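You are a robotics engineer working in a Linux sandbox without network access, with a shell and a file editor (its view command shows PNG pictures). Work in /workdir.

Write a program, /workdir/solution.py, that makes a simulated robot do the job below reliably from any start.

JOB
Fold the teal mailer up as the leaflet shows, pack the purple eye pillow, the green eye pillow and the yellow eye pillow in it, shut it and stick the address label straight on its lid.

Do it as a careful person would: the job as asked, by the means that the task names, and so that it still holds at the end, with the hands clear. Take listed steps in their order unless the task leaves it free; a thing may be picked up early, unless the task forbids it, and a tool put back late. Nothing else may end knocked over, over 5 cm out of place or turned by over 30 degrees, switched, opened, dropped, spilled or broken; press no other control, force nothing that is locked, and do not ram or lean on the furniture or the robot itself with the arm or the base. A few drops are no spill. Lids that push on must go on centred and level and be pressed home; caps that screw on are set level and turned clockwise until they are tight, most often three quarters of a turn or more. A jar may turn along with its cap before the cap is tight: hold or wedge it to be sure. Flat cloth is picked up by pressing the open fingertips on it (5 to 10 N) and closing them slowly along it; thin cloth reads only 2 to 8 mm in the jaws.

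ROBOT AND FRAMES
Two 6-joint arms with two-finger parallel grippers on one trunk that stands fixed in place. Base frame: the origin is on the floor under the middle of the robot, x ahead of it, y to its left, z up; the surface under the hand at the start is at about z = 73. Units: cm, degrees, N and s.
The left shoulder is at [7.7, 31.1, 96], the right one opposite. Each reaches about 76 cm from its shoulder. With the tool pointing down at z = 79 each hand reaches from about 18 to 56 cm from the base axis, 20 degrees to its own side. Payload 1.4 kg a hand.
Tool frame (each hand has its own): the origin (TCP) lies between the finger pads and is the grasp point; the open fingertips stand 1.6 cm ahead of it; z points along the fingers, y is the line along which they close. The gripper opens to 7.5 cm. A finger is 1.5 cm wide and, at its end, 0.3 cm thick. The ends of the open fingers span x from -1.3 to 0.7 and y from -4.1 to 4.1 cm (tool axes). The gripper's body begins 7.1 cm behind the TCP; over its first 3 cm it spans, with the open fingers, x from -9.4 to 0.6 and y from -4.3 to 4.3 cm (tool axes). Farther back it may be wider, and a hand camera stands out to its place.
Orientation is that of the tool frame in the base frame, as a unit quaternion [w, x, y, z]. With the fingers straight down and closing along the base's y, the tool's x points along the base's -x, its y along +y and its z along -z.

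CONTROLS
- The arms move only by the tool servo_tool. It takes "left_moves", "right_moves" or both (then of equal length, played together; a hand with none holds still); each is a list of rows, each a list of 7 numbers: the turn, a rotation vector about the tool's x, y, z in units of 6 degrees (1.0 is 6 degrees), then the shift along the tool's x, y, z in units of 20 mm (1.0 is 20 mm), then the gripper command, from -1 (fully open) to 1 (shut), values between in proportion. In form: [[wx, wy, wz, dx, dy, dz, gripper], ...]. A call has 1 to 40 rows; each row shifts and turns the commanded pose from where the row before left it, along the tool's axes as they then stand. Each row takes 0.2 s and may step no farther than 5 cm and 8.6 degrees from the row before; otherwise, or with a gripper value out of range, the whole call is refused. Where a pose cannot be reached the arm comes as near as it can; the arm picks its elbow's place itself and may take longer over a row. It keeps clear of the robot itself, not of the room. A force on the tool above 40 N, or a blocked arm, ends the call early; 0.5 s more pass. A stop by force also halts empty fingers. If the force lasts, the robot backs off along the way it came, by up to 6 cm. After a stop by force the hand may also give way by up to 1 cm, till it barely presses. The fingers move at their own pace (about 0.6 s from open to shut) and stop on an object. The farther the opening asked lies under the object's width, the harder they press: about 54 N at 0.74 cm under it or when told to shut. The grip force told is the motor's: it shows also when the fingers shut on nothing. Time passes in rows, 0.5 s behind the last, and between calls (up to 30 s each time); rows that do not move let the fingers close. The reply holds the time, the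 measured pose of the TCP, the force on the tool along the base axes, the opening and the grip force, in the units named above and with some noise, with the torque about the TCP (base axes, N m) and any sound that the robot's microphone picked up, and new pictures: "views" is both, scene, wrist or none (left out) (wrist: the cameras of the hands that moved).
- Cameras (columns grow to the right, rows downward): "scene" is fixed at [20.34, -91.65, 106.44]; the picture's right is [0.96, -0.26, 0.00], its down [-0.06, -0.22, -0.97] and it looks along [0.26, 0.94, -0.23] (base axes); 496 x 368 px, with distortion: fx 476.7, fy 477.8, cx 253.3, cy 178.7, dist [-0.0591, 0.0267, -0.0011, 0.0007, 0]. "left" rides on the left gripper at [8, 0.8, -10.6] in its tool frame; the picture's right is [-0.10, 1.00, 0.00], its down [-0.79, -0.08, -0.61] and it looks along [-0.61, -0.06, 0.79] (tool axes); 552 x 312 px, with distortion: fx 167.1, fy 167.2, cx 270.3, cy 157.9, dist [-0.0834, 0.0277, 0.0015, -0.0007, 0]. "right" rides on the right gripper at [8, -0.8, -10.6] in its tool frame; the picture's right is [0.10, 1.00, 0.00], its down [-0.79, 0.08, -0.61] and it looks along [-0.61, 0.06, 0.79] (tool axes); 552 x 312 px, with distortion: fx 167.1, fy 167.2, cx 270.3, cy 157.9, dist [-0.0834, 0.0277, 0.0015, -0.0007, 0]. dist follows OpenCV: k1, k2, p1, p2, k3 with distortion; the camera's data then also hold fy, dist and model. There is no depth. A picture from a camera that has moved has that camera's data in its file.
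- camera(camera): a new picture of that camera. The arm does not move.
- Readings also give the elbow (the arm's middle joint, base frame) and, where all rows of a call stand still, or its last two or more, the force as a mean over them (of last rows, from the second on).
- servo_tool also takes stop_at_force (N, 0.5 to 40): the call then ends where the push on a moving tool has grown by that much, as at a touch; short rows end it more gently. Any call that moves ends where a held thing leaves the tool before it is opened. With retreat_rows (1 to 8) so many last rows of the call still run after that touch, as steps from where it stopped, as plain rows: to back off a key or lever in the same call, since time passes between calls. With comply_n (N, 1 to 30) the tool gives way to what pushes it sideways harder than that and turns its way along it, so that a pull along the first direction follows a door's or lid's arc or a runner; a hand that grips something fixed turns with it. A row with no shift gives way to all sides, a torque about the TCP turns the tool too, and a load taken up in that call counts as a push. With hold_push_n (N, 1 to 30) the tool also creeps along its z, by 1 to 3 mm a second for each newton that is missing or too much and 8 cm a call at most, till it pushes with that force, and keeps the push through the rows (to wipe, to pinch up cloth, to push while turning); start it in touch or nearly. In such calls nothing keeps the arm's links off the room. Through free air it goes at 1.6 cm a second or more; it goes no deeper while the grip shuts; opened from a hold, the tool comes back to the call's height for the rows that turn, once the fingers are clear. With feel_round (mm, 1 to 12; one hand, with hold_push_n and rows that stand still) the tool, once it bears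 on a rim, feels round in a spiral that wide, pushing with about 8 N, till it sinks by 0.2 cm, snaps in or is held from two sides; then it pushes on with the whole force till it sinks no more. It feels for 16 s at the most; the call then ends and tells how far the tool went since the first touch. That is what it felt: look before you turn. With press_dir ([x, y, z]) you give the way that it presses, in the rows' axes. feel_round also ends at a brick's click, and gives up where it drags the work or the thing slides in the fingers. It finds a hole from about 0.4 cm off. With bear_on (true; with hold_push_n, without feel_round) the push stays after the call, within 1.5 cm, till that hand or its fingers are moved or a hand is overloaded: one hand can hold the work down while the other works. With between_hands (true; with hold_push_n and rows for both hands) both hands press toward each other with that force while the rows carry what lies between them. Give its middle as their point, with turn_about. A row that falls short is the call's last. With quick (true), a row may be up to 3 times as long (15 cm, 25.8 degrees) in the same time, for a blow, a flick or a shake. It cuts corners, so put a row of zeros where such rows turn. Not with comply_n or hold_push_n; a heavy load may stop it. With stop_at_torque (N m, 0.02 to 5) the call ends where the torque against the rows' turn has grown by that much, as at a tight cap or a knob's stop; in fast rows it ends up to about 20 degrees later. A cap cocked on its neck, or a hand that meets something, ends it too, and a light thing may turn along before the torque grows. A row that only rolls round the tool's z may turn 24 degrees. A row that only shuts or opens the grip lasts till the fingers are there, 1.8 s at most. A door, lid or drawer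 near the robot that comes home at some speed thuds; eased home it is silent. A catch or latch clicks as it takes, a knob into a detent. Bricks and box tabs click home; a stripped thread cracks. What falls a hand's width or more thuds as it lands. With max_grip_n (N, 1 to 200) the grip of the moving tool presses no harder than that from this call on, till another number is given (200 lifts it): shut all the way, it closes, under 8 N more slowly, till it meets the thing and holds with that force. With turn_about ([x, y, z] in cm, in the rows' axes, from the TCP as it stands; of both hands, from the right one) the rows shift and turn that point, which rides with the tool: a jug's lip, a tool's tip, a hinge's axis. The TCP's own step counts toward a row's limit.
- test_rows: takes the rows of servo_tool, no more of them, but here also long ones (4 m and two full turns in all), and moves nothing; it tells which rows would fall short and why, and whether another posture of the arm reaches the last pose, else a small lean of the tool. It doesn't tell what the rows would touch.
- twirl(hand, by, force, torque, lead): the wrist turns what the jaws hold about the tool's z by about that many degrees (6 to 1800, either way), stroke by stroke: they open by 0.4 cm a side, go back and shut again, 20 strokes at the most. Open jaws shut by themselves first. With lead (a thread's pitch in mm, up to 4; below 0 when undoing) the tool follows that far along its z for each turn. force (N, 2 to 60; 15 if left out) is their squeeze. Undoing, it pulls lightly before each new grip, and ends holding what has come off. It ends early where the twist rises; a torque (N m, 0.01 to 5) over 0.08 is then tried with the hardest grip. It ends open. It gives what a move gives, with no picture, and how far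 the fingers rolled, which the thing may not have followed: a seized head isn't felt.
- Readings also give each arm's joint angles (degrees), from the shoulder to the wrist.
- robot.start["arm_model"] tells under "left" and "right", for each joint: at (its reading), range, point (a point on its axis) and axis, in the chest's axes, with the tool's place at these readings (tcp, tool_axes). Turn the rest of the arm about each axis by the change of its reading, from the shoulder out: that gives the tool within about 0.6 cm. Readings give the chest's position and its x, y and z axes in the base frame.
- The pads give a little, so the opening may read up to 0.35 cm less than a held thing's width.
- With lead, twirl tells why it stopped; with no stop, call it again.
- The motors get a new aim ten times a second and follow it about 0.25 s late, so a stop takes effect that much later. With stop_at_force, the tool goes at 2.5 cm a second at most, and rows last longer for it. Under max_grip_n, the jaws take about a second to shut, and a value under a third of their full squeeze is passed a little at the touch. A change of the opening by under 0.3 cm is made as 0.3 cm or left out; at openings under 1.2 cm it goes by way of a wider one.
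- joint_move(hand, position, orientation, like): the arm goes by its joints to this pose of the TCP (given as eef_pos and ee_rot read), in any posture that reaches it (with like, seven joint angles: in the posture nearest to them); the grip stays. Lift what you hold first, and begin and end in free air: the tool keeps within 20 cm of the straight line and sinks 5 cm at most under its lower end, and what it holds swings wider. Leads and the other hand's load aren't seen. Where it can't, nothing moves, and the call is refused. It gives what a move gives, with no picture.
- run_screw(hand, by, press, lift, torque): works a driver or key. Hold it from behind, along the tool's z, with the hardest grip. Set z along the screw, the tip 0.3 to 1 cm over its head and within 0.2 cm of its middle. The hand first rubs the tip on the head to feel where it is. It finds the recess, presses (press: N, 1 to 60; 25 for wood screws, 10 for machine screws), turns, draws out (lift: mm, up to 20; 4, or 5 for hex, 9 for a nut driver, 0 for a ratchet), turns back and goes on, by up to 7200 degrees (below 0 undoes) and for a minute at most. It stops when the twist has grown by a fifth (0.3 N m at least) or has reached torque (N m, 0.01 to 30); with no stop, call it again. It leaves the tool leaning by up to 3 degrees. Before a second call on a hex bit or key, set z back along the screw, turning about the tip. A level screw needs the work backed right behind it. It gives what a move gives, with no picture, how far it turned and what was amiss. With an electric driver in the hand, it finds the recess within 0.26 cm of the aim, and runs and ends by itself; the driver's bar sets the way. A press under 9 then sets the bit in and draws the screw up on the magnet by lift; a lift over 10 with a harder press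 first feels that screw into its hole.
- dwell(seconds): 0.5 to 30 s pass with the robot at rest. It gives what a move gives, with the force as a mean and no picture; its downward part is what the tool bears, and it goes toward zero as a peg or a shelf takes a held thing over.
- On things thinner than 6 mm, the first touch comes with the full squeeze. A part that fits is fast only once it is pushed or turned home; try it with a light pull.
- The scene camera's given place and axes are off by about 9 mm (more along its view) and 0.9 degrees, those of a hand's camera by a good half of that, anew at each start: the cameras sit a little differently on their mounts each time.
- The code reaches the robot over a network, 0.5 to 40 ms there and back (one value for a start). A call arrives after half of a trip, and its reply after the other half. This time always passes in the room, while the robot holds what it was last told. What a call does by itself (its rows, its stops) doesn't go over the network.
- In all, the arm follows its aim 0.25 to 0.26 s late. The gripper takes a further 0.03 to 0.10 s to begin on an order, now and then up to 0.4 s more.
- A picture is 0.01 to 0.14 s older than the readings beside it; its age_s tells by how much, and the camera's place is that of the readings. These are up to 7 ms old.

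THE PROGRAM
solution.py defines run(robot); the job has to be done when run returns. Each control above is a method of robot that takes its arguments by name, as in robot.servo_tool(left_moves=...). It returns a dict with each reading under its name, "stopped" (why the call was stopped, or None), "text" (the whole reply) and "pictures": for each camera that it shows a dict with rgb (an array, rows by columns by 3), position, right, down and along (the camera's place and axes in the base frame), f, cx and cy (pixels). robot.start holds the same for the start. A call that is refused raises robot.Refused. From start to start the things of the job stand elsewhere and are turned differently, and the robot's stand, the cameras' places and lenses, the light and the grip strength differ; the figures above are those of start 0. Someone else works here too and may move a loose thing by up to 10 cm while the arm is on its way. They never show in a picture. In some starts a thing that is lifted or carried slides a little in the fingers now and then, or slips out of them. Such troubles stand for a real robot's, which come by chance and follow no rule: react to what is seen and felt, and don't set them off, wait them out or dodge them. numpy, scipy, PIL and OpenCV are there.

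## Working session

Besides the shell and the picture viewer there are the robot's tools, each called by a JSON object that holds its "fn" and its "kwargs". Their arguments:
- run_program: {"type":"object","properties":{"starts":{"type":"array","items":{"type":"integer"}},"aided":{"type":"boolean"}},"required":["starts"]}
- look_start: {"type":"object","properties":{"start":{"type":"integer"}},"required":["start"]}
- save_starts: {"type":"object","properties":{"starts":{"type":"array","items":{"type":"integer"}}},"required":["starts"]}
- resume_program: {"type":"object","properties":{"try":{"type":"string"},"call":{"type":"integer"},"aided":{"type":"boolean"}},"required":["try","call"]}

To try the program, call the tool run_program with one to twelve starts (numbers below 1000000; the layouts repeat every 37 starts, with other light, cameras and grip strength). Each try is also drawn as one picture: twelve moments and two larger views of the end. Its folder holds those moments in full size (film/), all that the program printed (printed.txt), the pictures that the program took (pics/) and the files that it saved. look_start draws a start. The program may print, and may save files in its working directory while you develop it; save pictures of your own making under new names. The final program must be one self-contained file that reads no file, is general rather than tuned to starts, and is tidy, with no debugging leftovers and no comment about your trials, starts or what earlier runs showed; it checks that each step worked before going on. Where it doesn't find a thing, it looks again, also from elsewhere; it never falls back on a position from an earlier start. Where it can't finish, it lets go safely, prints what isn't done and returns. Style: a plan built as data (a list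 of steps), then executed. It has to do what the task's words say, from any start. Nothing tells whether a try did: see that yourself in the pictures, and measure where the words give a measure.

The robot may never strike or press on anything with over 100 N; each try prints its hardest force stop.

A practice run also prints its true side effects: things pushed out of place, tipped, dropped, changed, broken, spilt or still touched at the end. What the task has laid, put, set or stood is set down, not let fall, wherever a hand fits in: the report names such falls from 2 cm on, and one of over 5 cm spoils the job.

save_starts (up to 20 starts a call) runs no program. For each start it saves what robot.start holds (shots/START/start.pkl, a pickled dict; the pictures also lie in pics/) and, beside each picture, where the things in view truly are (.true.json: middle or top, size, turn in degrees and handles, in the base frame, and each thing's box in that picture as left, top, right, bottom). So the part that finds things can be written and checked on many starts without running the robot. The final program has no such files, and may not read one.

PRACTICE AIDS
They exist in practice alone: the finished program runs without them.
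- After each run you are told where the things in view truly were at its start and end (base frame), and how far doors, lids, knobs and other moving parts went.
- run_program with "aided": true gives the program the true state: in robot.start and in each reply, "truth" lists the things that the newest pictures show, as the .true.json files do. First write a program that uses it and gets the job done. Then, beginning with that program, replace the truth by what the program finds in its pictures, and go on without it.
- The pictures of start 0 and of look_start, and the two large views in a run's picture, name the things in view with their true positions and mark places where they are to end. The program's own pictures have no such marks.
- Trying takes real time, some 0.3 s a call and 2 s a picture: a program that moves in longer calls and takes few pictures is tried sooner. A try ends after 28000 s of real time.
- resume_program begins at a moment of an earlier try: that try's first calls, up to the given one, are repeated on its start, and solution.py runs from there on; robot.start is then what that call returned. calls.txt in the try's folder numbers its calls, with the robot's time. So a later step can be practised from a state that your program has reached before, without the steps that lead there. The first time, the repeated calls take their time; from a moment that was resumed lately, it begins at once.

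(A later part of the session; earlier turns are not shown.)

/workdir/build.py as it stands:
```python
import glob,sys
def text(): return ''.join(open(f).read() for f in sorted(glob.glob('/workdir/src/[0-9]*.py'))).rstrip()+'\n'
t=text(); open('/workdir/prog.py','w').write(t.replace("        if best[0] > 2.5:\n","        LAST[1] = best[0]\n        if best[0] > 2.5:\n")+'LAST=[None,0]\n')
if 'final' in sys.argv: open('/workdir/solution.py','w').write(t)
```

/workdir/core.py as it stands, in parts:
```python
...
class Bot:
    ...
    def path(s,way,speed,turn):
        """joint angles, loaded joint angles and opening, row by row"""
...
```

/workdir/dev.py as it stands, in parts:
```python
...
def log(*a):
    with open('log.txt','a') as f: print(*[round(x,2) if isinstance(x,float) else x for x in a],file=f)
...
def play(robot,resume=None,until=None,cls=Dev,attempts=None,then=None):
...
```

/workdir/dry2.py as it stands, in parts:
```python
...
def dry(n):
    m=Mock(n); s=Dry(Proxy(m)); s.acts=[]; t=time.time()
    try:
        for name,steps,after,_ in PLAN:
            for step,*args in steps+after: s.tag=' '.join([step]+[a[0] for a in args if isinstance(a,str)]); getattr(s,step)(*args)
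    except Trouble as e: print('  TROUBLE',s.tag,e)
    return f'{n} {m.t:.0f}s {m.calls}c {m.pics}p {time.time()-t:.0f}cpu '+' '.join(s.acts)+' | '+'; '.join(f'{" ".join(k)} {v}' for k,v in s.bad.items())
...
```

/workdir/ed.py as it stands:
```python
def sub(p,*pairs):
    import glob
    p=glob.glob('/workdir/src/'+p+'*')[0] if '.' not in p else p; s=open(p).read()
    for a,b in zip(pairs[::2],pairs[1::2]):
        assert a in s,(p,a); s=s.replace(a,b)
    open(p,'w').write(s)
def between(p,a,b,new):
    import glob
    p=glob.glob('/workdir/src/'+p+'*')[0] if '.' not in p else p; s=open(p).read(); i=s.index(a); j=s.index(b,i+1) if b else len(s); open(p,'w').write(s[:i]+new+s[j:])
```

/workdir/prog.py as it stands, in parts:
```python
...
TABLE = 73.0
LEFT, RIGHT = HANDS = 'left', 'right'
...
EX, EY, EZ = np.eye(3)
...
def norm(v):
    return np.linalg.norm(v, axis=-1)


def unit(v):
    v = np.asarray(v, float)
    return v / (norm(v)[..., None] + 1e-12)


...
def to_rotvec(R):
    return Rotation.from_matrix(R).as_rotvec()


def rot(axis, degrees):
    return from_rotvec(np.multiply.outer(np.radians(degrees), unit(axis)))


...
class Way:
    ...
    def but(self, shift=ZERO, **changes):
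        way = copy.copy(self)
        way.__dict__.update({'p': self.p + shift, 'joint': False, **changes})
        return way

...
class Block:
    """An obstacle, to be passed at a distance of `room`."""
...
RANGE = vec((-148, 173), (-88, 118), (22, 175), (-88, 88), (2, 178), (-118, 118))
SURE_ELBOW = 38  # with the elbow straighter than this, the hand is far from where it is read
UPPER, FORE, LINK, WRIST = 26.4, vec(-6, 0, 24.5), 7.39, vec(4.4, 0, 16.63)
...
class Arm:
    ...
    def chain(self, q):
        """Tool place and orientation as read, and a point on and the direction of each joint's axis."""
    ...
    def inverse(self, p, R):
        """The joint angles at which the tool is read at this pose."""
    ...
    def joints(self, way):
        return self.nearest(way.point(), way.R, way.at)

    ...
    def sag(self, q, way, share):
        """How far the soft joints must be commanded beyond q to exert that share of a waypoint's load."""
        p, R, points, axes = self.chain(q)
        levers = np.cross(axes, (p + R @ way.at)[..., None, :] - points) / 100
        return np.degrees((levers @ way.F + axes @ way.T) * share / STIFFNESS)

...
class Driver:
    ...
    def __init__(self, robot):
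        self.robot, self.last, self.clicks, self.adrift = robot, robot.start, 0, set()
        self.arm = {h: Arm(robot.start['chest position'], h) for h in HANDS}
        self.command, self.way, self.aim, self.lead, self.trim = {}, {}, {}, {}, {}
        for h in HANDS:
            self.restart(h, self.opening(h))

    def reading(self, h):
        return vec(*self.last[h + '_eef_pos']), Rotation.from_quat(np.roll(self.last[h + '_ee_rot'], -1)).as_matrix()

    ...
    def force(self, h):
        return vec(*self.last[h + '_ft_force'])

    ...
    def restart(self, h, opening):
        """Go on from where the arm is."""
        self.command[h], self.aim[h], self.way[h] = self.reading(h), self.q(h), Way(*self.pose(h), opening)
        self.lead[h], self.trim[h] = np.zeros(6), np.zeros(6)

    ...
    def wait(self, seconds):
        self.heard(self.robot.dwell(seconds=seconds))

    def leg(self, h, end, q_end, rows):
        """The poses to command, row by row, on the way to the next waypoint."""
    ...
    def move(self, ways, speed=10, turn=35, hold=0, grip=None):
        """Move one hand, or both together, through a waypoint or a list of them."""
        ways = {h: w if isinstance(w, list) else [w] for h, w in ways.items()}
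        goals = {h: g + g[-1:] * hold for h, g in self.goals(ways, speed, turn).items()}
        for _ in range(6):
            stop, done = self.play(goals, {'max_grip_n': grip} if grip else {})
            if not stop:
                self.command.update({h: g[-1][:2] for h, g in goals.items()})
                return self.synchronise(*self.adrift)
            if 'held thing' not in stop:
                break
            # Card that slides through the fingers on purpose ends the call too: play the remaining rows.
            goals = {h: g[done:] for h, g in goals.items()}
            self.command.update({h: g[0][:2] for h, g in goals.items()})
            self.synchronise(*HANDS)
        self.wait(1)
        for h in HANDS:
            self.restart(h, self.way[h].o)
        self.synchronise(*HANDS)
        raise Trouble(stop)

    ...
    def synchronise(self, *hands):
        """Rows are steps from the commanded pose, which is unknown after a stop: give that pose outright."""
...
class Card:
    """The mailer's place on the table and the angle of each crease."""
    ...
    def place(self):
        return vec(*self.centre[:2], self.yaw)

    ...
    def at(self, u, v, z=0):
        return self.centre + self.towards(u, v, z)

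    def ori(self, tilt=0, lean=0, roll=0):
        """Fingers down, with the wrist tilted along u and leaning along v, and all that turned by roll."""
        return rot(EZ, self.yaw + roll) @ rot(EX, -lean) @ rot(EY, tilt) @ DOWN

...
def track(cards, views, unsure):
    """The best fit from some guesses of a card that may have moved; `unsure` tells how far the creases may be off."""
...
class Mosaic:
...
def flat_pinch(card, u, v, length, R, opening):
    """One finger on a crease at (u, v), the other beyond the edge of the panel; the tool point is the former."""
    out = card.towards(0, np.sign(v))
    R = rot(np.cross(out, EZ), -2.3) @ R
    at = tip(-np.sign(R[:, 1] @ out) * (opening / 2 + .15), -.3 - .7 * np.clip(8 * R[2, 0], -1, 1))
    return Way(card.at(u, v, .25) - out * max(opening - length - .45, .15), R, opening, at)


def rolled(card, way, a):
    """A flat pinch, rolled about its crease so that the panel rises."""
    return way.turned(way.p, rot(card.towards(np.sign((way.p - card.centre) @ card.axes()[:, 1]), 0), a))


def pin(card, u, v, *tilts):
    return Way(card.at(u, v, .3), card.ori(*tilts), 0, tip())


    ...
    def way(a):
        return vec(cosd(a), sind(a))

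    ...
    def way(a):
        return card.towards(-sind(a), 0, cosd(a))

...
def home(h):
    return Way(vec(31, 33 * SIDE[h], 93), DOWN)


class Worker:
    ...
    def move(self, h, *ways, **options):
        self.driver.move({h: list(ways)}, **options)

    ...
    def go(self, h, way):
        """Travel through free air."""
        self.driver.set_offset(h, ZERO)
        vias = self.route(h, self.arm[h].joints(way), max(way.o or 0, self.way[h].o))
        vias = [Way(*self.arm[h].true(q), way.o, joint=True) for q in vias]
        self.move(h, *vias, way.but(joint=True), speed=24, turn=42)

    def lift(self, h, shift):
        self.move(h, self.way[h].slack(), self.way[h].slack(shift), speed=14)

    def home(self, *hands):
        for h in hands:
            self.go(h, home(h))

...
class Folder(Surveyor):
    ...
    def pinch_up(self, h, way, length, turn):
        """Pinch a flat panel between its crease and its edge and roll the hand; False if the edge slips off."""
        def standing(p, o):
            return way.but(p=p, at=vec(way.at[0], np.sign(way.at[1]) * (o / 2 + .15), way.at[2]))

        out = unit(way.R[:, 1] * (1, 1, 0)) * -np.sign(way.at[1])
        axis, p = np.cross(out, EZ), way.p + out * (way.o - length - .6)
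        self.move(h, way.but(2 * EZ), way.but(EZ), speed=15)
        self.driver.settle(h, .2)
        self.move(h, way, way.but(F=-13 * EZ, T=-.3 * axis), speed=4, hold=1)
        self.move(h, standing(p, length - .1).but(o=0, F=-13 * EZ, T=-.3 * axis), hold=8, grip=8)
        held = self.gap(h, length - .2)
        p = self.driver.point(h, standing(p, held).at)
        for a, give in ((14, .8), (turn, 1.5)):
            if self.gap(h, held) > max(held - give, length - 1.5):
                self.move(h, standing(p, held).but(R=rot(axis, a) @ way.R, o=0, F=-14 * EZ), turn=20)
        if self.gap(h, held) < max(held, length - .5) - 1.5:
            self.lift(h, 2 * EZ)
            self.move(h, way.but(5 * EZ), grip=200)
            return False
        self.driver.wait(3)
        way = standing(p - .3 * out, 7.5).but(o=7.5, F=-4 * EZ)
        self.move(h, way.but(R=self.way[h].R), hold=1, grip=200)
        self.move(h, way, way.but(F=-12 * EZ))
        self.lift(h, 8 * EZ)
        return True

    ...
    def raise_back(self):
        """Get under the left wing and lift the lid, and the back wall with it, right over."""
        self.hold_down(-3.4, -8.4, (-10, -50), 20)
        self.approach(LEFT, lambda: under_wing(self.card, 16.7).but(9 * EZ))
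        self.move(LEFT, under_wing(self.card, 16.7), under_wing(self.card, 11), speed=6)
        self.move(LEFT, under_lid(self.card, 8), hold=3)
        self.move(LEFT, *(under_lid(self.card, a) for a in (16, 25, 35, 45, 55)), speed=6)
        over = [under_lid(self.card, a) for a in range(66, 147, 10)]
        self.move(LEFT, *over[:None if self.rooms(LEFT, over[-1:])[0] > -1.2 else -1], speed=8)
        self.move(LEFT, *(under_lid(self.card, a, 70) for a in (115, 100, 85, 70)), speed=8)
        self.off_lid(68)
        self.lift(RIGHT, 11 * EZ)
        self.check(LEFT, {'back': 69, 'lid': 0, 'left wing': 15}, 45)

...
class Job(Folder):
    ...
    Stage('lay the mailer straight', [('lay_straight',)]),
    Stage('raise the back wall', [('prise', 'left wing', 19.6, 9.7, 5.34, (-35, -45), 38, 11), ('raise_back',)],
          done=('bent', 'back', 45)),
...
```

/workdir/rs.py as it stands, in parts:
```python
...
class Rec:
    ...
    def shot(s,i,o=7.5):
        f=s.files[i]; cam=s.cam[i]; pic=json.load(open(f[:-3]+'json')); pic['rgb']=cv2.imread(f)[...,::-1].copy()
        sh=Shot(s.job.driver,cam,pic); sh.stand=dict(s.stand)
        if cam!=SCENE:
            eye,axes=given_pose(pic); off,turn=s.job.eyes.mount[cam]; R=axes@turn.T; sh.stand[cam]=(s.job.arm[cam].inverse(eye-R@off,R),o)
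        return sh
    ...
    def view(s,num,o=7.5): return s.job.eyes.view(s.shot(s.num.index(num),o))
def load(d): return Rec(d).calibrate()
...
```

View /workdir/v/a.png

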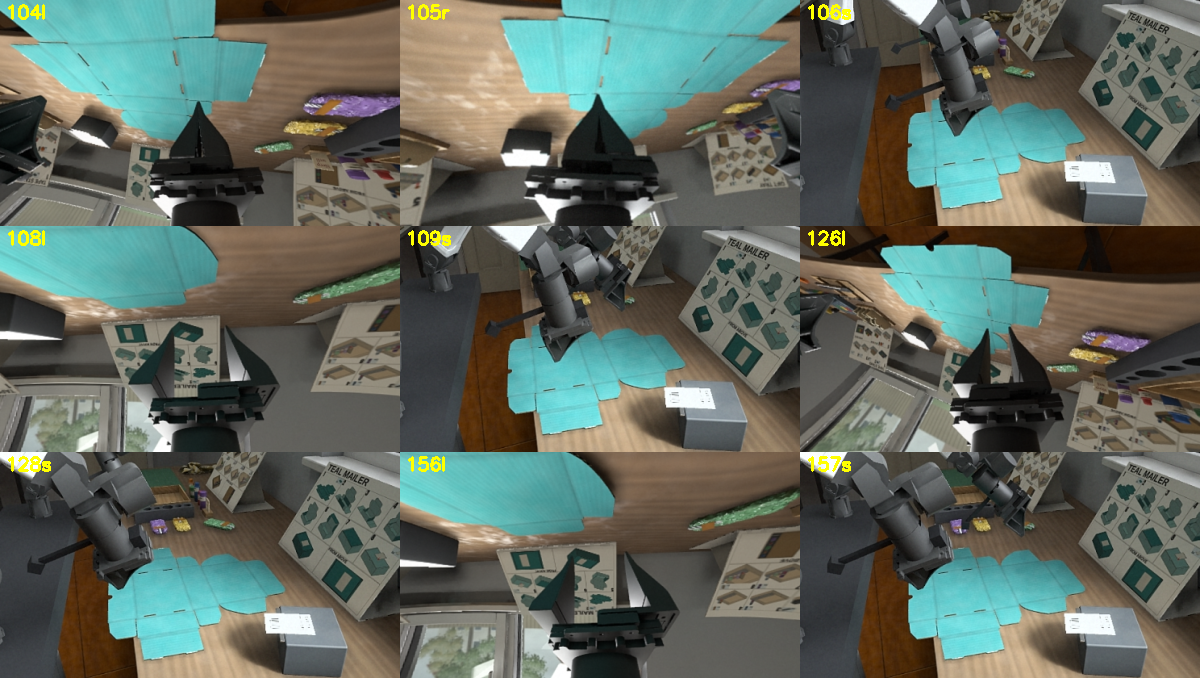

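```bash
cd /workdir; grep -h -B3 -A1 "blocked" runs/*/log.txt | cut -c1-160 | tail -40; cat > t32.py <<'E'
from rs import *
np.set_printoptions(precision=1,suppress=True)
for name,nums in (('140_265',(104,108,130,156,175)),):
    r=load(name); j=r.job; print(name,r.agree,r.card.place(),j.arm[LEFT].errors.round(1))
    card=Card(37,-2,0)
    for n in nums:
        if n==104: vs=[r.view(104,0),r.view(105,0),r.view(106)]
        else: vs=[r.view(n,6.6),r.view(n+1)]
        f=track([card],vs,{'left wing':6}); card=f.card
        q=r.shot(r.num.index(n)).stand[LEFT][0]
        print(n,'q',q,'card',card.place(),card.angle['left wing'].round(),f.matched,f.missed,f.errors[0])
        for tilt in (-35,-45):
            w=flat_pinch(card,19.6,9.7,5.34,card.ori(tilt),6.64); arm=j.arm[LEFT]
            for a in (0,14,38):
                x=rolled(card,w,a).but(F=-14*EZ); qq=arm.joints(x); sg=arm.sag(qq,x,1); p0,R0=arm.chain(qq)[:2]; p1,R1=arm.chain(qq+sg)[:2]
                print('    ',tilt,a,qq,sg,p1-p0,np.degrees(norm(to_rotvec(R0.T@R1))).round(1))
E
python3 t32.py
```

```text
   look#103 r  319/22 [42.4  4.4  5.8] err [-0.1 -0.1  0.6]  front=85 back=92 Lfe=89 Lbe=89(96) Lw=11 Ri=38(49) 
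   note#105 rolled [41.8  3.3  3.2] 0 Rt=11 Ri=132 Rw=-7
       right err [ 0.6 -0.8  0.4] rot [-1.8 -1.2 -1.1] o 3.22 F [ 0. -2.  4.]
    STOP stopped in row 4 (right hand): the arm was blocked; the commanded pose of 4
  TROUBLE stopped in row 4 (right hand): the arm was blocked; the commanded pose is now the measured one [1.34, 0.84]
   note#107 trouble [42.4  3.4  4.2] 1 front=85 Rt=64 Ri=111 Rw=-7
--
   note#112 rolled [41.  -1.5 -0.4] 0 Rt=10 Ri=138
       right err [ 0.   0.1 -0.1] rot [-0.5  0.1  0.2] o 3.0 F [-0. -1.  3.]
    STOP stopped in row 6 (right hand): the held thing left the tool; the comma of 6
    STOP stopped in row 4 (right hand): the arm was blocked; the commanded pose of 4
    !! heard: click, click
  TROUBLE stopped in row 4 (right hand): the arm was blocked; the commanded pose is now the measured one [0.92, 0.92]
   note#114 trouble [41.4 -1.4  0.6] 0 front=86 Lw=13 Rt=83 Ri=96
--
   look#112 l  341/20 [41.5 -6.3 -9.2] err [-0.  -0.4  0.1]  front=86(90) back=89 Li=60(54) Ri=98(90) 
   note#114 rolled [41.5 -6.  -9.3] 0 front=87 Lt=73 Li=83 Ro=90 Rt=83 Ri=98
       left err [-0.7  0.2 -0.7] rot [ 1.3  1.1 -0.2] o 3.0 F [-1.  0.  2.]
    STOP stopped in row 4 (left hand): the arm was blocked; the commanded pose  of 4
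  TROUBLE the left side wall does not lock [0.87, 0.87]
--
[84] t=143 1.1 home left
[85] t=146 2.0 lay_straight
   look#33 r  291/4 [ 44.3  -7.2 -26.4] err [0. 0. 0.]   
    STOP stopped in row 22 (left hand): the arm was blocked (hand on something  of 28
    !! left hand out of reach, approached as far as the arm can: row 21 (row 21: the arm would meet the robot's body; short by 0.9 cm and
  TROUBLE stopped in row 22 (left hand): the arm was blocked (hand on something outside); the commanded pose is now the measured one []
   note#35 trouble [ 38.5  -6.  -12.4] 0 
--
   look#147 l  288/16 [ 42.1 -13.6  -3.9] err [-0.1 -0.2 -0.6]  Lw=9 Rw=-5 
   note#149 rolled [ 42.1 -13.4  -3.2] 0 front=87 Lt=70 Li=84 Ro=90 Rt=92 Ri=89
       left err [-1.2  0.1 -0.8] rot [ 1.2  2.3 -1.3] o 3.25 F [-1.  1.  1.]
    STOP stopped in row 4 (left hand): the arm was blocked; the commanded pose  of 4
  TROUBLE the left side wall does not lock [0.87, 0.87]
--
   note#116 rolled [41.4 -8.2 -8.7] 0 back=88 Lt=99 Li=40 Lw=-3 Ro=90 Rt=80 Ri=100
       left err [ 0.3 -0.3  0.5] rot [-0.9 -0.8  0. ] o 3.04 F [-1.  2.  5.]
   shut [1.52, 1.29]
    STOP stopped in row 5 (left hand): the arm was blocked; the commanded pose  of 5
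    !! heard: click, click
140_265 25 [42.1 -8.  -0.2] [-0.2 -1.3  1.4 -4.4  0.1  2.6  0.  -0.  -0.  -0.  -0.1 -0.  -0.8 -0.8
 -0.1  0.4 -0.2  0.  -0.1 -0.2 -0.7 -0.6 -0.2 -0. ]
104 q [ 24.4  19.7 115.9  31.2  86.   23.2] card [38.3 -3.4 -1.6] 1.0 419 7 [-0.   0.   0.   0.1  0.   0.1]
     -35 0 [23.4 60.8 72.4 17.3 99.9 16.8] [ 0.   5.5  3.2  7.8  1.1 -1.4] [-7.1  3.5 -6.8] 16.8
     -35 14 [ 27.8  65.3  61.   29.  113.2  13.8] [ 0.   5.5  3.1  5.9 -2.2 -0.4] [-6.1  2.6 -6.6] 14.8
     -35 38 [ 34.5  84.4  24.5  55.4 134.8  10.3] [ 0.   5.4  2.8  1.9 -7.6  1.3] [-4.2  0.7 -7.3] 11.9
     -45 0 [ 24.8  56.5  87.2  -2.8 104.   15.9] [ 0.   5.5  3.3 10.9  0.1 -1.8] [-8.4  4.  -7.6] 20.2
     -45 14 [ 29.   59.1  79.1   6.8 116.4  10.4] [ 0.   5.5  3.2  9.1 -2.8 -0.8] [-7.3  3.3 -7.4] 18.3
     -45 38 [ 35.5  69.6  59.3  23.4 137.    2.1] [ 0.   5.4  2.9  5.1 -7.7  1.1] [-5.1  1.6 -7.7] 14.8
108 q [ 25.1  45.3  84.3  11.6 104.1  15.8] card [38.3 -3.4 -1.6] 1.0 254 0 [ 0.  -0.1 -0.1 -0.1  0.   0.1]
     -35 0 [23.4 60.8 72.4 17.3 99.9 16.8] [ 0.   5.5  3.2  7.8  1.1 -1.4] [-7.1  3.5 -6.8] 16.8
     -35 14 [ 27.8  65.3  61.   29.  113.2  13.8] [ 0.   5.5  3.1  5.9 -2.2 -0.4] [-6.1  2.6 -6.6] 14.8
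     -35 38 [ 34.6  84.4  24.5  55.4 134.8  10.3] [ 0.   5.4  2.8  1.9 -7.6  1.3] [-4.2  0.7 -7.3] 11.9
     -45 0 [ 24.8  56.5  87.2  -2.8 104.   15.9] [ 0.   5.5  3.3 10.9  0.1 -1.8] [-8.4  4.  -7.6] 20.2
     -45 14 [ 29.1  59.1  79.1   6.8 116.4  10.5] [ 0.   5.5  3.2  9.1 -2.8 -0.8] [-7.3  3.3 -7.4] 18.3
     -45 38 [ 35.6  69.6  59.3  23.4 137.1   2.1] [ 0.   5.4  2.9  5.1 -7.7  1.1] [-5.1  1.6 -7.7] 14.8
130 q [ 24.7  45.   84.8  11.5 104.5  16.2] card [38.3 -3.4 -1.1] 1.0 237 17 [-0.  -0.1 -0.1 -0.   0.1  0. ]
     -35 0 [ 23.2  60.6  72.8  17.1 100.1  17.1] [ 0.   5.5  3.2  7.8  1.  -1.4] [-7.1  3.5 -6.7] 16.8
     -35 14 [ 27.7  65.1  61.4  28.9 113.3  14.1] [ 0.   5.5  3.1  5.9 -2.2 -0.4] [-6.1  2.5 -6.6] 14.7
     -35 38 [ 34.4  84.3  24.5  55.8 134.9  10.8] [ 0.   5.4  2.7  1.8 -7.6  1.3] [-4.1  0.6 -7.3] 11.9
     -45 0 [ 24.7  56.4  87.6  -2.9 104.3  16.1] [ 0.   5.5  3.3 10.9  0.  -1.8] [-8.4  4.  -7.6] 20.2
     -45 14 [ 28.9  59.   79.4   6.8 116.6  10.7] [ 0.   5.5  3.2  9.  -2.8 -0.8] [-7.3  3.2 -7.3] 18.3
     -45 38 [ 35.4  69.6  59.3  23.7 137.2   2.5] [ 0.   5.4  2.9  5.  -7.7  1.1] [-5.1  1.5 -7.7] 14.7
156 q [ 24.6  45.2  85.1  11.  104.7  16.2] card [38.4 -3.3 -0.9] 16.0 236 17 [-0.  -0.  -0.1 -0.1  0.1  0. ]
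     -35 0 [ 23.1  60.5  73.   17.1 100.2  17.2] [ 0.   5.5  3.2  7.8  1.  -1.4] [-7.1  3.5 -6.7] 16.8
     -35 14 [ 27.6  65.   61.5  28.9 113.4  14.2] [ 0.   5.5  3.1  5.9 -2.2 -0.4] [-6.1  2.5 -6.6] 14.7
     -35 38 [ 34.3  84.3  24.5  55.9 135.   10.9] [ 0.   5.4  2.7  1.8 -7.6  1.3] [-4.1  0.6 -7.3] 11.8
     -45 0 [ 24.6  56.3  87.7  -2.9 104.4  16.2] [ 0.   5.5  3.3 10.9  0.  -1.8] [-8.4  4.  -7.6] 20.2
     -45 14 [ 28.8  59.   79.4   6.8 116.7  10.9] [ 0.   5.5  3.2  9.  -2.8 -0.8] [-7.3  3.2 -7.3] 18.3
     -45 38 [ 35.3  69.6  59.3  23.8 137.3   2.7] [ 0.   5.4  2.9  4.9 -7.7  1.1] [-5.1  1.5 -7.7] 14.7
175 q [ 24.7  45.9  83.3  12.  103.6  15.2] card [38.5 -3.4 -2. ] 14.0 238 16 [-0.  -0.  -0.1  0.1  0.2  0.1]
     -35 0 [23.3 61.5 71.  17.9 99.6 16.4] [ 0.   5.5  3.2  7.8  1.1 -1.4] [-7.1  3.5 -6.8] 16.9
     -35 14 [ 27.8  66.   59.6  29.5 112.9  13.3] [ 0.   5.5  3.1  5.9 -2.1 -0.4] [-6.1  2.6 -6.7] 14.8
     -35 38 [ 34.5  84.4  24.5  54.4 134.6   9.4] [ 0.   5.4  2.8  2.2 -7.5  1.3] [-4.3  0.8 -7.4] 12.2
     -45 0 [ 24.7  57.1  86.1  -2.3 103.7  15.5] [ 0.   5.5  3.3 10.9  0.1 -1.8] [-8.4  4.  -7.7] 20.3
     -45 14 [ 28.9  59.6  78.1   7.1 116.1  10. ] [ 0.   5.5  3.2  9.1 -2.7 -0.8] [-7.4  3.3 -7.4] 18.4
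     -45 38 [ 35.5  70.1  58.4  23.3 136.8   1.4] [ 0.   5.4  2.9  5.2 -7.6  1.1] [-5.2  1.6 -7.8] 14.9
```

```bash
cd /workdir; cat > t33.py <<'E'
from dry2 import *
import collections
M=collections.defaultdict(lambda:np.zeros(8))
class D(Dry):
    def survey(s):
        super().survey(); leg=s.driver.leg
        def w(h,end,q,rows):
            arm=s.arm[h]; sg=arm.sag(q,end,1); p0,R0=arm.chain(q)[:2]; p1,R1=arm.chain(q+sg)[:2]
            M[s.tag,h[0]]=np.maximum(M[s.tag,h[0]],np.r_[np.abs(sg),norm(p1-p0),np.degrees(norm(to_rotvec(R0.T@R1)))])
            return leg(h,end,q,rows)
        s.driver.leg=w
import dry2; dry2.Dry=D
os.makedirs('/tmp/mock',exist_ok=True); os.chdir('/tmp/mock')
for n in sys.argv[1:]: print(dry(int(n))[:150])
for k,v in M.items():
    if v[6]>6 or v[7]>12: print(k,v)
E
OMP_NUM_THREADS=1 python3 t33.py 0 3 8 & OMP_NUM_THREADS=1 python3 t33.py 6 23 > /tmp/o.txt; wait; cat /tmp/o.txt
```

```text
0 645s 316c 95p 14cpu 34,-6,8 41,-6,0 39,0,0 41,-6,0 [45 27]>[44 33]90 [33 30]>[35 33]90 ([0, 0], np.float64(0.2)) ([-8, 0], np.float64(0.2)) | clear_
3 656s 323c 95p 12cpu 35,-4,0 41,-6,0 41,-4,-8 41,-4,-8 [56 21]>[52 31]90 [40 31]>[44 33]90 [26 18]>[35 30]90 ([0, 0], np.float64(0.2)) ([-8, 0], np.f
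8 658s 319c 97p 13cpu 32,0,8 41,2,0 39,12,0 41,0,0 [52 29]>[52 46]90 [38 41]>[44 46]90 drag[22 42] ([0, 0], np.float64(0.2)) ([-8, 0], np.float64(0.2)
('lay_straight', 'l') [ 1.1  4.2  3.5 10.5  6.3  2.   9.9 19.2]
('lay_straight', 'r') [ 1.5  2.9  2.2  5.   8.7  2.   6.  12.6]
('prise l', 'l') [ 0.   5.3  3.   8.2  8.2  1.7  9.6 15.9]
('raise_back', 'r') [ 0.   3.9  1.4  2.1 16.   3.6  6.7 16.6]
('crease_back', 'r') [ 0.   3.7  1.1 11.1 13.   3.   5.8 14.1]
('crease_back', 'l') [ 2.   6.5  4.5  7.   8.6  1.  10.1 19.5]
('clamp_front', 'r') [ 0.   6.3  3.8 12.4  6.8  2.1 12.6 23. ]
('hold_ears', 'l') [ 0.   3.6  2.3  9.8  3.2  0.   8.2 15.1]
('lock_side r', 'r') [ 0.5  6.1  3.5 10.2  3.2  0.4 10.8 18.4]
('lock_side r', 'l') [ 0.   3.6  2.3  9.8  3.2  0.1  8.2 15.1]
('seat_side r', 'r') [ 0.   4.7  2.6  7.7  2.4  0.   8.3 14. ]
('take_tray l', 'r') [ 0.   3.4  2.1  7.9  3.   0.   7.  13.2]
('lock_side l', 'l') [ 0.6  5.7  3.2 10.8  2.7  0.4 11.2 19.8]
('lock_side l', 'r') [ 0.   3.4  2.1  7.9  3.   0.1  7.  13.2]
('fold_wing l', 'r') [ 1.2  3.1  2.   7.   4.8  1.7  6.8 12.6]
('press_lid', 'r') [ 0.   4.9  2.9  3.8  3.   0.8  7.  12.2]
('press_home', 'r') [ 0.   5.6  3.3  2.3  0.4  0.   7.  11.3]
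6 652s 316c 97p 12cpu 37,-2,0 41,-2,0 41,2,0 41,-2,0 [60 18]>[52 38]90 [65 34]>[44 38]90 ([0, 0], np.float64(0.2)) ([-8, 0], np.float64(0.2)) | fold_t
23 666s 325c 95p 13cpu 37,-4,8 41,-12,0 39,-8,0 41,-12,0 [38 26]>[44 28]90 [63 25]>[35 28]90 [65 11]>[52 28]90 ([0, 0], np.float64(0.2)) ([-8, 0], np.
('lay_straight', 'l') [ 0.8  4.9  3.9 12.1  4.3  1.7 10.7 20.9]
('lay_straight', 'r') [ 1.6  3.5  2.8  7.2  4.7  1.   7.3 14.3]
('prise l', 'l') [ 0.   5.3  3.1  8.1  8.2  1.7  9.8 16. ]
('raise_back', 'r') [ 0.   4.1  1.7  5.7 15.9  3.6  7.5 17.5]
('crease_back', 'r') [ 0.   4.1  1.4 10.  13.4  3.   6.  13.8]
('crease_back', 'l') [ 1.9  6.6  4.5  6.3  8.8  1.  10.1 19.3]
('clamp_front', 'r') [ 0.   5.9  3.6 11.6  7.9  2.1 11.7 21.7]
('hold_ears', 'l') [ 0.   3.6  2.2  8.7  4.1  0.   7.5 14.3]
('lock_side r', 'r') [ 0.5  5.3  3.1 11.2  2.3  0.4 10.3 18.6]
('lock_side r', 'l') [ 0.   3.6  2.2  8.7  4.1  0.1  7.5 14.3]
('seat_side r', 'r') [ 0.   4.1  2.3  8.5  1.8  0.   7.9 14.1]
('take_tray l', 'r') [ 0.   3.3  2.1  8.4  2.5  0.   7.1 13.4]
('lock_side l', 'l') [ 0.5  6.3  3.6 10.   3.1  0.4 11.2 18.9]
('lock_side l', 'r') [ 0.   3.3  2.1  8.4  2.4  0.1  7.1 13.4]
('fold_wing l', 'r') [ 1.2  3.1  2.   7.   5.   1.7  6.8 12.6]
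('press_lid', 'r') [ 0.   4.9  2.9  3.8  3.   0.8  7.  12.2]
('press_home', 'r') [ 0.   5.6  3.3  2.3  0.4  0.   7.  11.3]
```

```bash
cd /workdir; cat > solution.py <<'E'
import sys; sys.path.insert(0,'/workdir')
from dev import *
def run(robot):
    job=Job(robot); d=job.driver
    job.blocks={'things': Block((45, 0, TABLE + 3), 0, (60, 140, 10), 0)}; job.home(*HANDS); job.blocks={}
    card=Card(38.3,-3.4,-1.6)
    tests=[(LEFT,flat_pinch(card,19.6,9.7,5.34,card.ori(t),6.64)) for t in (-45,-35)]+[(LEFT,pin(card,19.6,9.7,-10,0)),(LEFT,pin(card,5,9.7,-50,0)),(LEFT,pin(card,12,9.7,-20,40))]
    for h,w in tests:
        job.go(h,w.but(9*EZ)); job.move(h,w.but(2*EZ),w)
        for F in range(10,30,1):
            try:
                goals={h:(lambda g:g+g[-1:]*7)(d.goals({h:[w.but(F=-F*EZ)]},10,35)[h])}
                t0=d.last['clock']; stop,_=d.play(goals,{}); d.command[h]=goals[h][-1][:2]
            except Trouble as e: log(e); break
            p,R=d.reading(h); pc,Rc=d.command[h]; dq=d.arm[h].inverse(pc,Rc)-d.q(h)
            if stop or F%3==0: log(F,'lead',round(norm(pc-p),1),round(np.degrees(norm(to_rotvec(R.T@Rc))),1),dq,d.force(h),round(d.last['clock']-t0,1),stop)
            if stop:
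                log('   before',last); d.wait(1); d.restart(h,w.o); d.synchronise(h); break
            last=(F,round(norm(pc-p),1),round(np.degrees(norm(to_rotvec(R.T@Rc))),1),dq,d.force(h))
        job.lift(h,9*EZ); log('--')
E
```

```text
(no output)
```

{"fn": "run_program", "kwargs": {"starts": [6], "aided": true}}

```text
start 6: the program crashed; ended at 85 s after 45 calls; force stops 0; side effects: none; picture: runs/141_start6/film.png
truly, at the start (base frame, cm): teal mailer middle [41.7, -7.8, 73.1], turned -90.0 degrees; eye pillow middle [42.8, 34.2, 73.9], turned -160.0 degrees; teal mailer inside top [42.1, -7.8, 73.3], turned -90.0 degrees; eye pillow middle [65.3, 34.1, 73.9], turned -139.0 degrees; eye pillow middle [59.8, 18.2, 73.9], turned 54.0 degrees; address label middle [59.2, -32.6, 80.5], turned -110.0 degrees; foam insert middle [46.7, 48.5, 75.3], turned -89.0 degrees; tear bar middle [38.5, -63.0, 75.4], turned -90.0 degrees; teal mailer right inner wall middle [41.7, -29.0, 73.1], turned to 0.0 degrees (shut 90.0, open 0.0); guide rod middle [43.4, -63.0, 75.0], turned -90.0 degrees; bar holder middle [40.7, -63.0, 74.0], turned -90.0 degrees; teal mailer right front ear middle [31.9, -21.2, 73.1], turned to -0.0 degrees (shut 90.0, open 0.0); teal mailer right wall top middle [41.7, -25.5, 73.1], turned to 0.0 degrees (shut 90.0, open 0.0); gift tray middle [46.7, 67.0, 75.1], turned -90.0 degrees; teal mailer right outer wall middle [41.7, -21.9, 73.1], turned to 0.0 degrees (shut 90.0, open 0.0); cheek plate middle [56.7, -59.6, 76.4], turned -90.0 degrees
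truly, at the end (base frame, cm): teal mailer middle [41.7, -7.8, 73.1], turned -90.0 degrees; eye pillow middle [42.8, 34.2, 73.9], turned -160.0 degrees; teal mailer inside top [42.1, -7.8, 73.3], turned -90.0 degrees; eye pillow middle [65.3, 34.1, 73.9], turned -139.0 degrees; eye pillow middle [59.8, 18.2, 73.9], turned 54.0 degrees; address label middle [59.2, -32.6, 80.5], turned -110.0 degrees; teal mailer left outer wall middle [41.7, 6.3, 73.2], turned to 0.0 degrees (shut 90.0, open 0.0); teal mailer left wall top middle [41.7, 9.9, 73.2], turned to -0.0 degrees (shut 90.0, open 0.0); teal mailer left inner wall middle [41.7, 13.4, 73.2], turned to -0.0 degrees (shut 90.0, open 0.0); teal mailer left front ear middle [32.0, 5.7, 73.2], turned to 0.0 degrees (shut 90.0, open 0.0); teal mailer left back ear middle [51.5, 5.7, 73.2], turned to 0.0 degrees (shut 90.0, open 0.0); teal mailer front wall middle [31.8, -7.8, 73.1], turned to 0.0 degrees (shut 90.0, open 0.0); teal mailer back wall middle [51.6, -7.8, 73.1], turned to -0.0 degrees (shut 90.0, open 0.0); teal mailer right inner wall middle [41.7, -29.0, 73.2], turned to -0.0 degrees (shut 90.0, open 0.0); teal mailer right front ear middle [31.9, -21.2, 73.1], turned to 0.0 degrees (shut 90.0, open 0.0); teal mailer left lid wing middle [61.5, 4.3, 73.1], turned to -0.0 degrees (shut 90.0, open 0.0)
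truly, parts that move: teal mailer right inner wall turns from 90 (shut) to 0 (open) degrees: 0 at the start, 0 to 0 on the way, -0 at the end; teal mailer right front ear turns from 90 (shut) to 0 (open) degrees: -0 at the start, -0 to -0 on the way, 0 at the end; teal mailer right wall top turns from 90 (shut) to 0 (open) degrees: 0 at the start, 0 to 0 on the way, -0 at the end; teal mailer right outer wall turns from 90 (shut) to 0 (open) degrees: 0 at the start, 0 to 0 on the way, 0 at the end; teal mailer left inner wall turns from 90 (shut) to 0 (open) degrees: 0 at the start, 0 to 0 on the way, -0 at the end; teal mailer left wall top turns from 90 (shut) to 0 (open) degrees: 0 at the start, 0 to 0 on the way, -0 at the end; teal mailer left front ear turns from 90 (shut) to 0 (open) degrees: -0 at the start, -0 to -0 on the way, 0 at the end; teal mailer left outer wall turns from 90 (shut) to 0 (open) degrees: 0 at the start, 0 to 0 on the way, 0 at the end
Traceback (most recent call last):
  File "solution.py", line 9, in run
    job.go(h,w.but(9*EZ)); job.move(h,w.but(2*EZ),w)
    ~~~~~~^^^^^^^^^^^^^^^
  File "/workdir/prog.py", line 1448, in go
    self.move(h, *vias, way.but(joint=True), speed=24, turn=42)
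    ~~~~~~~~~^^^^^^^^^^^^^^^^^^^^^^^^^^^^^^^^^^^^^^^^^^^^^^^^^^
  File "/workdir/prog.py", line 1390, in move
    self.driver.move({h: list(ways)}, **options)
    ~~~~~~~~~~~~~~~~^^^^^^^^^^^^^^^^^^^^^^^^^^^^
  File "/workdir/prog.py", line 392, in move
    raise Trouble(stop)
prog.Trouble: stopped in row 12 (left hand): the arm was blocked; the commanded pose is now the measured one
```

```bash
cd /workdir; cat runs/141_start6/log.txt | cut -c1-200
```

```text
11 lead 9.7 16.2 [-0.4  4.1  2.6  9.6 -1.   0.3] [ 0.6 -0.8 -0.2] 2.6 stopped in row 8 (left hand): the arm was blocked (hand on something outside); the commanded pose is now the measured one
   before (10, np.float64(8.1), np.float64(13.1), array([-0.2,  3.9,  1.9,  7.4, -0.5,  0.2]), array([ 1.8, -0.7,  8.2]))
--
12 lead 9.0 14.5 [-0.5  4.4  2.7  7.4 -0.5  0.5] [ 0.1 -2.4 12.6] 2.1 None
14 lead 11.5 19.1 [-0.8  5.2  3.4 10.6 -1.   0.7] [ 1.  -1.   0.2] 2.6 stopped in row 8 (left hand): the arm was blocked (hand on something outside); the commanded pose is now the measured one
   before (13, np.float64(9.7), np.float64(15.5), array([-0.5,  4.8,  3. ,  7.8, -0.7,  0.6]), array([-1.1, -1.4, 11.2]))
--
12 lead 6.4 8.3 [-0.1  4.5  2.4  1.3  0.3 -0.2] [ 0.4 -0.4 13.4] 2.1 None
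15 lead 8.1 10.9 [-0.   6.9  0.6  3.4  0.5 -0.2] [-3.5  0.6 14.4] 2.1 None
18 lead 9.7 13.0 [ 0.1  7.7  2.   3.3  0.7 -0.2] [-1.8  0.6 18.9] 2.2 None
21 lead 11.3 15.2 [-0.   8.   4.3  2.9  0.6 -0.3] [-1.8  0.7 21.2] 2.2 None
24 lead 12.6 17.0 [-0.   9.3  4.4  3.2  0.8 -0.3] [-0.8  0.3 23.9] 2.1 None
26 lead 13.1 18.2 [ 0.  10.6  2.6  4.9  1.4 -0.4] [ 1.4 -1.   0.8] 1.2 stopped in row 4 (left hand): the arm was blocked (hand on something outside); the commanded pose is now the measured one
   before (25, np.float64(13.2), np.float64(17.7), array([-0.1,  9.7,  4.6,  3.3,  0.8, -0.3]), array([-0.9,  0.6, 25.2]))
--
```

```bash
cd /workdir; grep -n "class Way" -A32 src/1_geometry.py; for s in 230 231 232 234 235 236 243 248 260 255; do echo "== $s: $(tail -1 runs/140_start$s/calls.txt)"; awk '$4=="joint_move"{printf "%s@%s(%s) ", $1,$2,p} {p=$4}' runs/140_start$s/calls.txt; echo; done
```

```text
95:class Way:
96-    """A waypoint: the tool point `at` is at p, with orientation R and opening o, exerting force F and torque T."""
97-
98-    def __init__(self, p, R, o=None, at=ZERO, F=ZERO, T=ZERO, joint=False):
99-        self.p, self.R, self.o, self.at, self.F, self.T, self.joint = p, R, o, at, F, T, joint
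100-
101-    def point(self, at=ZERO):
102-        return self.p + self.R @ (at - self.at)
103-
104-    def but(self, shift=ZERO, **changes):
105-        way = copy.copy(self)
106-        way.__dict__.update({'p': self.p + shift, 'joint': False, **changes})
107-        return way
108-
109-    def slack(self, shift=ZERO, **changes):
110-        return self.but(shift, **{'F': ZERO, 'T': ZERO, **changes})
111-
112-    def turned(self, about, R):
113-        return self.but(p=about + R @ (self.p - about), R=R @ self.R)
114-
115-
116-class Block:
117-    """An obstacle, to be passed at a distance of `room`."""
118-
119-    def __init__(self, centre, yaw, size, room=1.):
120-        self.centre, self.yaw, self.half, self.room = vec(*centre), yaw, vec(*size) / 2, room
121-        self.R = rot(EZ, yaw)
122-
123-    def distance(self, points):
124-        d = np.abs((points - self.centre) @ self.R) - self.half
125-        return norm(np.maximum(d, 0)) + np.minimum(d.max(-1), 0)
126-
127-
== 230: 519 827.7 s servo_tool
259@420.3(servo_tool) 260@421.1(joint_move) 304@490.8(dwell) 305@491.5(joint_move) 350@556.6(servo_tool) 351@557.3(joint_move) 465@743.1(servo_tool) 466@743.8(joint_move) 
== 231: 556 892.0 s servo_tool
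368@577.1(dwell) 369@577.9(joint_move) 500@797.1(servo_tool) 501@797.9(joint_move) 
== 232: 526 844.4 s servo_tool
125@204.3(servo_tool) 126@205.1(joint_move) 
== 234: 547 868.1 s servo_tool
488@779.7(servo_tool) 489@780.4(joint_move) 
== 235: 567 869.7 s servo_tool
507@775.7(servo_tool) 508@776.5(joint_move) 
== 236: 543 862.6 s servo_tool
100@162.2(servo_tool) 101@163.0(joint_move) 296@455.8(dwell) 297@456.5(joint_move) 
== 243: 515 828.6 s servo_tool
465@747.4(dwell) 466@748.1(joint_move) 
== 248: 585 946.2 s servo_tool

== 260: 556 879.8 s servo_tool
502@793.3(servo_tool) 503@794.1(joint_move) 
== 255: 558 888.5 s servo_tool
457@737.5(servo_tool) 458@738.3(joint_move) 
```

```bash
cd /workdir; for x in "230 304" "231 368" "236 296" "243 465"; do set -- $x; echo "== $1"; awk -v c=$2 '$1>=c-16 && $1<=c+14{printf "%s:%.1f%s ", $1,$2-t,substr($4,1,1)} {t=$2}' runs/140_start$1/calls.txt; echo; done; grep -h -B4 "STOP.*force" runs/13[3-8]*/log.txt | grep -E "^\[|STOP" | cut -c1-140 | tail -20
```

```text
== 230
288:0.0c 289:0.0c 290:2.1s 291:2.1s 292:1.9s 293:2.1s 294:3.2s 295:2.5s 296:1.5s 297:1.1s 298:1.5s 299:1.7s 300:2.3s 301:1.6s 302:0.8s 303:1.5d 304:0.8j 305:0.7j 306:0.9s 307:1.5s 308:2.3s 309:1.5s 310:1.5s 311:1.7s 312:1.3s 313:0.8s 314:1.1s 315:1.3s 316:2.3s 317:0.7s 318:0.7s 
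== 231
352:0.1c 353:0.0c 354:2.1s 355:2.4s 356:1.9s 357:2.2s 358:3.8s 359:2.6s 360:1.5s 361:1.2s 362:1.5s 363:6.4s 364:2.3s 365:1.6s 366:0.8s 367:1.6d 368:0.7j 369:0.8j 370:0.7s 371:1.4s 372:0.7s 373:1.2s 374:1.3s 375:2.4s 376:0.7s 377:0.7s 378:0.8s 379:1.1s 380:1.4s 381:2.2s 382:1.8s 
== 236
280:1.4s 281:0.0c 282:0.0c 283:2.1s 284:2.1s 285:2.0s 286:2.1s 287:3.1s 288:2.5s 289:1.4s 290:1.3s 291:1.7s 292:2.3s 293:1.5s 294:0.8s 295:1.5d 296:0.8j 297:0.7j 298:0.9s 299:1.9s 300:2.3s 301:1.6s 302:1.5s 303:1.7s 304:1.3s 305:0.7s 306:1.2s 307:1.3s 308:2.1s 309:2.9s 310:2.0s 
== 243
449:1.5s 450:0.0c 451:0.0c 452:1.5s 453:1.3s 454:1.3s 455:2.1s 456:2.6s 457:1.3s 458:0.0c 459:0.0c 460:3.2s 461:0.0c 462:0.0c 463:3.5s 464:1.5d 465:0.8j 466:0.7j 467:0.7s 468:1.3s 469:1.5s 470:3.2s 471:1.5s 472:0.0c 473:0.0c 474:0.0c 475:2.6s 476:0.0c 477:0.0c 478:4.3s 479:2.9s 
    STOP stopped in row 2 (right hand): the force on the tool passed its limit  of 5
    STOP stopped in row 2 (left hand): the force on the tool passed its limit a of 5
    STOP stopped in row 1 (left hand): the force on the tool passed its limit a of 5
    STOP stopped in row 2 (left hand): the force on the tool passed its limit a of 5
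    STOP stopped in row 2 (right hand): the force on the tool passed its limit  of 5
    STOP stopped in row 2 (left hand): the force on the tool passed its limit a of 5
    STOP stopped in row 2 (left hand): the force on the tool passed its limit a of 5
[490] t=772 14.1 lay_label
    STOP stopped in row 2 (left hand): the force on the tool passed its limit a of 3
    STOP stopped in row 2 (left hand): the force on the tool passed its limit a of 5
    STOP stopped in row 1 (left hand): the force on the tool passed its limit a of 5
    STOP stopped in row 2 (right hand): the force on the tool passed its limit  of 5
```

```bash
cd /workdir; cat > /tmp/e.py <<'E'
from ed import *
sub('2_arms',"""        self.robot, self.last, self.clicks, self.adrift = robot, robot.start, 0, set()
""","""        self.robot, self.last, self.adrift = robot, robot.start, set()
        self.clicks = self.blockings = 0
""","""        self.wait(1)
        for h in HANDS:
            self.restart(h, self.way[h].o)
""","""        self.blockings += 'blocked' in stop
        self.wait(1)
        for h in HANDS:
            self.restart(h, self.way[h].o)
""")
sub('8b_fold',"""        out = unit(way.R[:, 1] * (1, 1, 0)) * -np.sign(way.at[1])
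""","""        def pressing(way, force):
            give = abs(self.arm[h].sag(self.arm[h].joints(way), way.but(F=-EZ), 1)[3])
            return way.but(F=-force * EZ / max(1, force * give / (MOST_GIVE * .9 ** self.driver.blockings)))

        out = unit(way.R[:, 1] * (1, 1, 0)) * -np.sign(way.at[1])
""","""way, way.but(F=-13 * EZ, T=-.3 * axis), speed=4, hold=1)""","""way, pressing(way.but(T=-.3 * axis), 13), speed=4, hold=1)""",
"""standing(p, length - .1).but(o=0, F=-13 * EZ, T=-.3 * axis), hold=8, grip=8)""","""pressing(standing(p, length - .1).but(o=0, T=-.3 * axis), 13), hold=8, grip=8)""",
"""standing(p, held).but(R=rot(axis, a) @ way.R, o=0, F=-14 * EZ), turn=20)""","""pressing(standing(p, held).but(R=rot(axis, a) @ way.R, o=0), 14), turn=20)""",
"""self.move(h, way, way.but(F=-12 * EZ))
        self.lift(h, 8 * EZ)""","""self.move(h, way, pressing(way, 12))
        self.lift(h, 8 * EZ)""")
sub('2_arms',"""SURE_ELBOW =""","""MOST_GIVE = 7.2  # with a finger on the table and the wrist bent by more degrees than this, the arm counts as blocked
SURE_ELBOW =""")
sub('9_plan',"(-35, -45), 38, 11)","(-35, -37, -40, -45), 38, 11)")
E
PYTHONPATH=. python3 /tmp/e.py; python3 build.py; awk 'length>120' prog.py; sed -n 60,98p src/8a_survey.py
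```

```text
    Stage('raise the back wall', [('prise', 'left wing', 19.6, 9.7, 5.34, (-35, -37, -40, -45), 38, 11), ('raise_back',)],
        for _ in range(3):
            if views and name == 'label':
                found = find_label(views, vec(50, -36, TABLE + FEEDER[2]), 30, on_feeder=True)
            else:
                found = views and find_pillow(views, name, vec(44, 22, TABLE + PILLOW[2] / 2), 38)
            if found:
                return found
            views = self.scan(RIGHT if name == 'label' else LEFT)
        raise Trouble(f'the {name} {"" if name == "label" else "pillow "}is not in sight')

    def find_things(self, views, card):
        pillows = {colour: self.seek(colour, views) for colour in COLOURS}
        foam = find_foam(views) or find_foam(self.scan(LEFT))
        foam = foam or Block((40, max(pillow.centre[1] for pillow in pillows.values()) + 12, TABLE + 2), 0, FOAM)
        others, self.edge = surroundings(self.seek('label', views), foam), foam.centre[0] - FOAM_TO_EDGE
        self.card, self.blocks = card, {**pillows, **others, 'leaflet': find_leaflet(views[:1], card)}

    def crowding(self, part, places):
        """How much room the card and the hands lack for a part of the work, with the card at each place."""
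        work, angles, _ = PARTS[part]
        blocks = {name: block for name, block in self.blocks.items() if name not in COLOURS}
        if part not in ('pack', 'lid', 'shut'):
            blocks['parked'] = Block((43.5, blocks['foam'].centre[1] - 7, TABLE - 4), 0, (22.4, 19, 11.6), -.3)
        card, turns, shifts = Card(0, 0, 0).copy(angles=angles), rot(EZ, places[:, 2]), places[:, None] * (1, 1, 0)
        points = card.cloud()[::5] @ flip(turns) + shifts
        lack = sum((np.maximum(1.5 + min(4 * block.room, 0) - block.distance(points), 0) ** 2).sum(1)
                   for block in blocks.values())
        corners = card.corners().reshape(-1, 3) @ flip(turns) + shifts
        lack += 30 * np.maximum(1.2 - blocks['leaflet'].distance(corners).min(1), 0) ** 2
        lack += 10 * np.maximum(self.edge + 6.7 - places[:, 0], 0) ** 2
        for h, ways in work(card).items():
            p = np.array([way.point() for way in ways]) @ flip(turns) + shifts
            R = turns[:, None] @ np.array([way.R for way in ways])
            Q = self.arm[h].solve(p.reshape(-1, 3), R.reshape(-1, 3, 3))
            room = clearance(self.arm[h].balls(Q, 2), blocks=blocks)
            room['table'] = np.minimum(Arm.margin(Q) - 4, (Q[:, 2] - 40) / 2) / 4
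            lack = lack + (np.maximum(.5 - np.array(list(room.values())), 0) ** 2).sum(0).reshape(len(p), -1).sum(1)
        return lack
```

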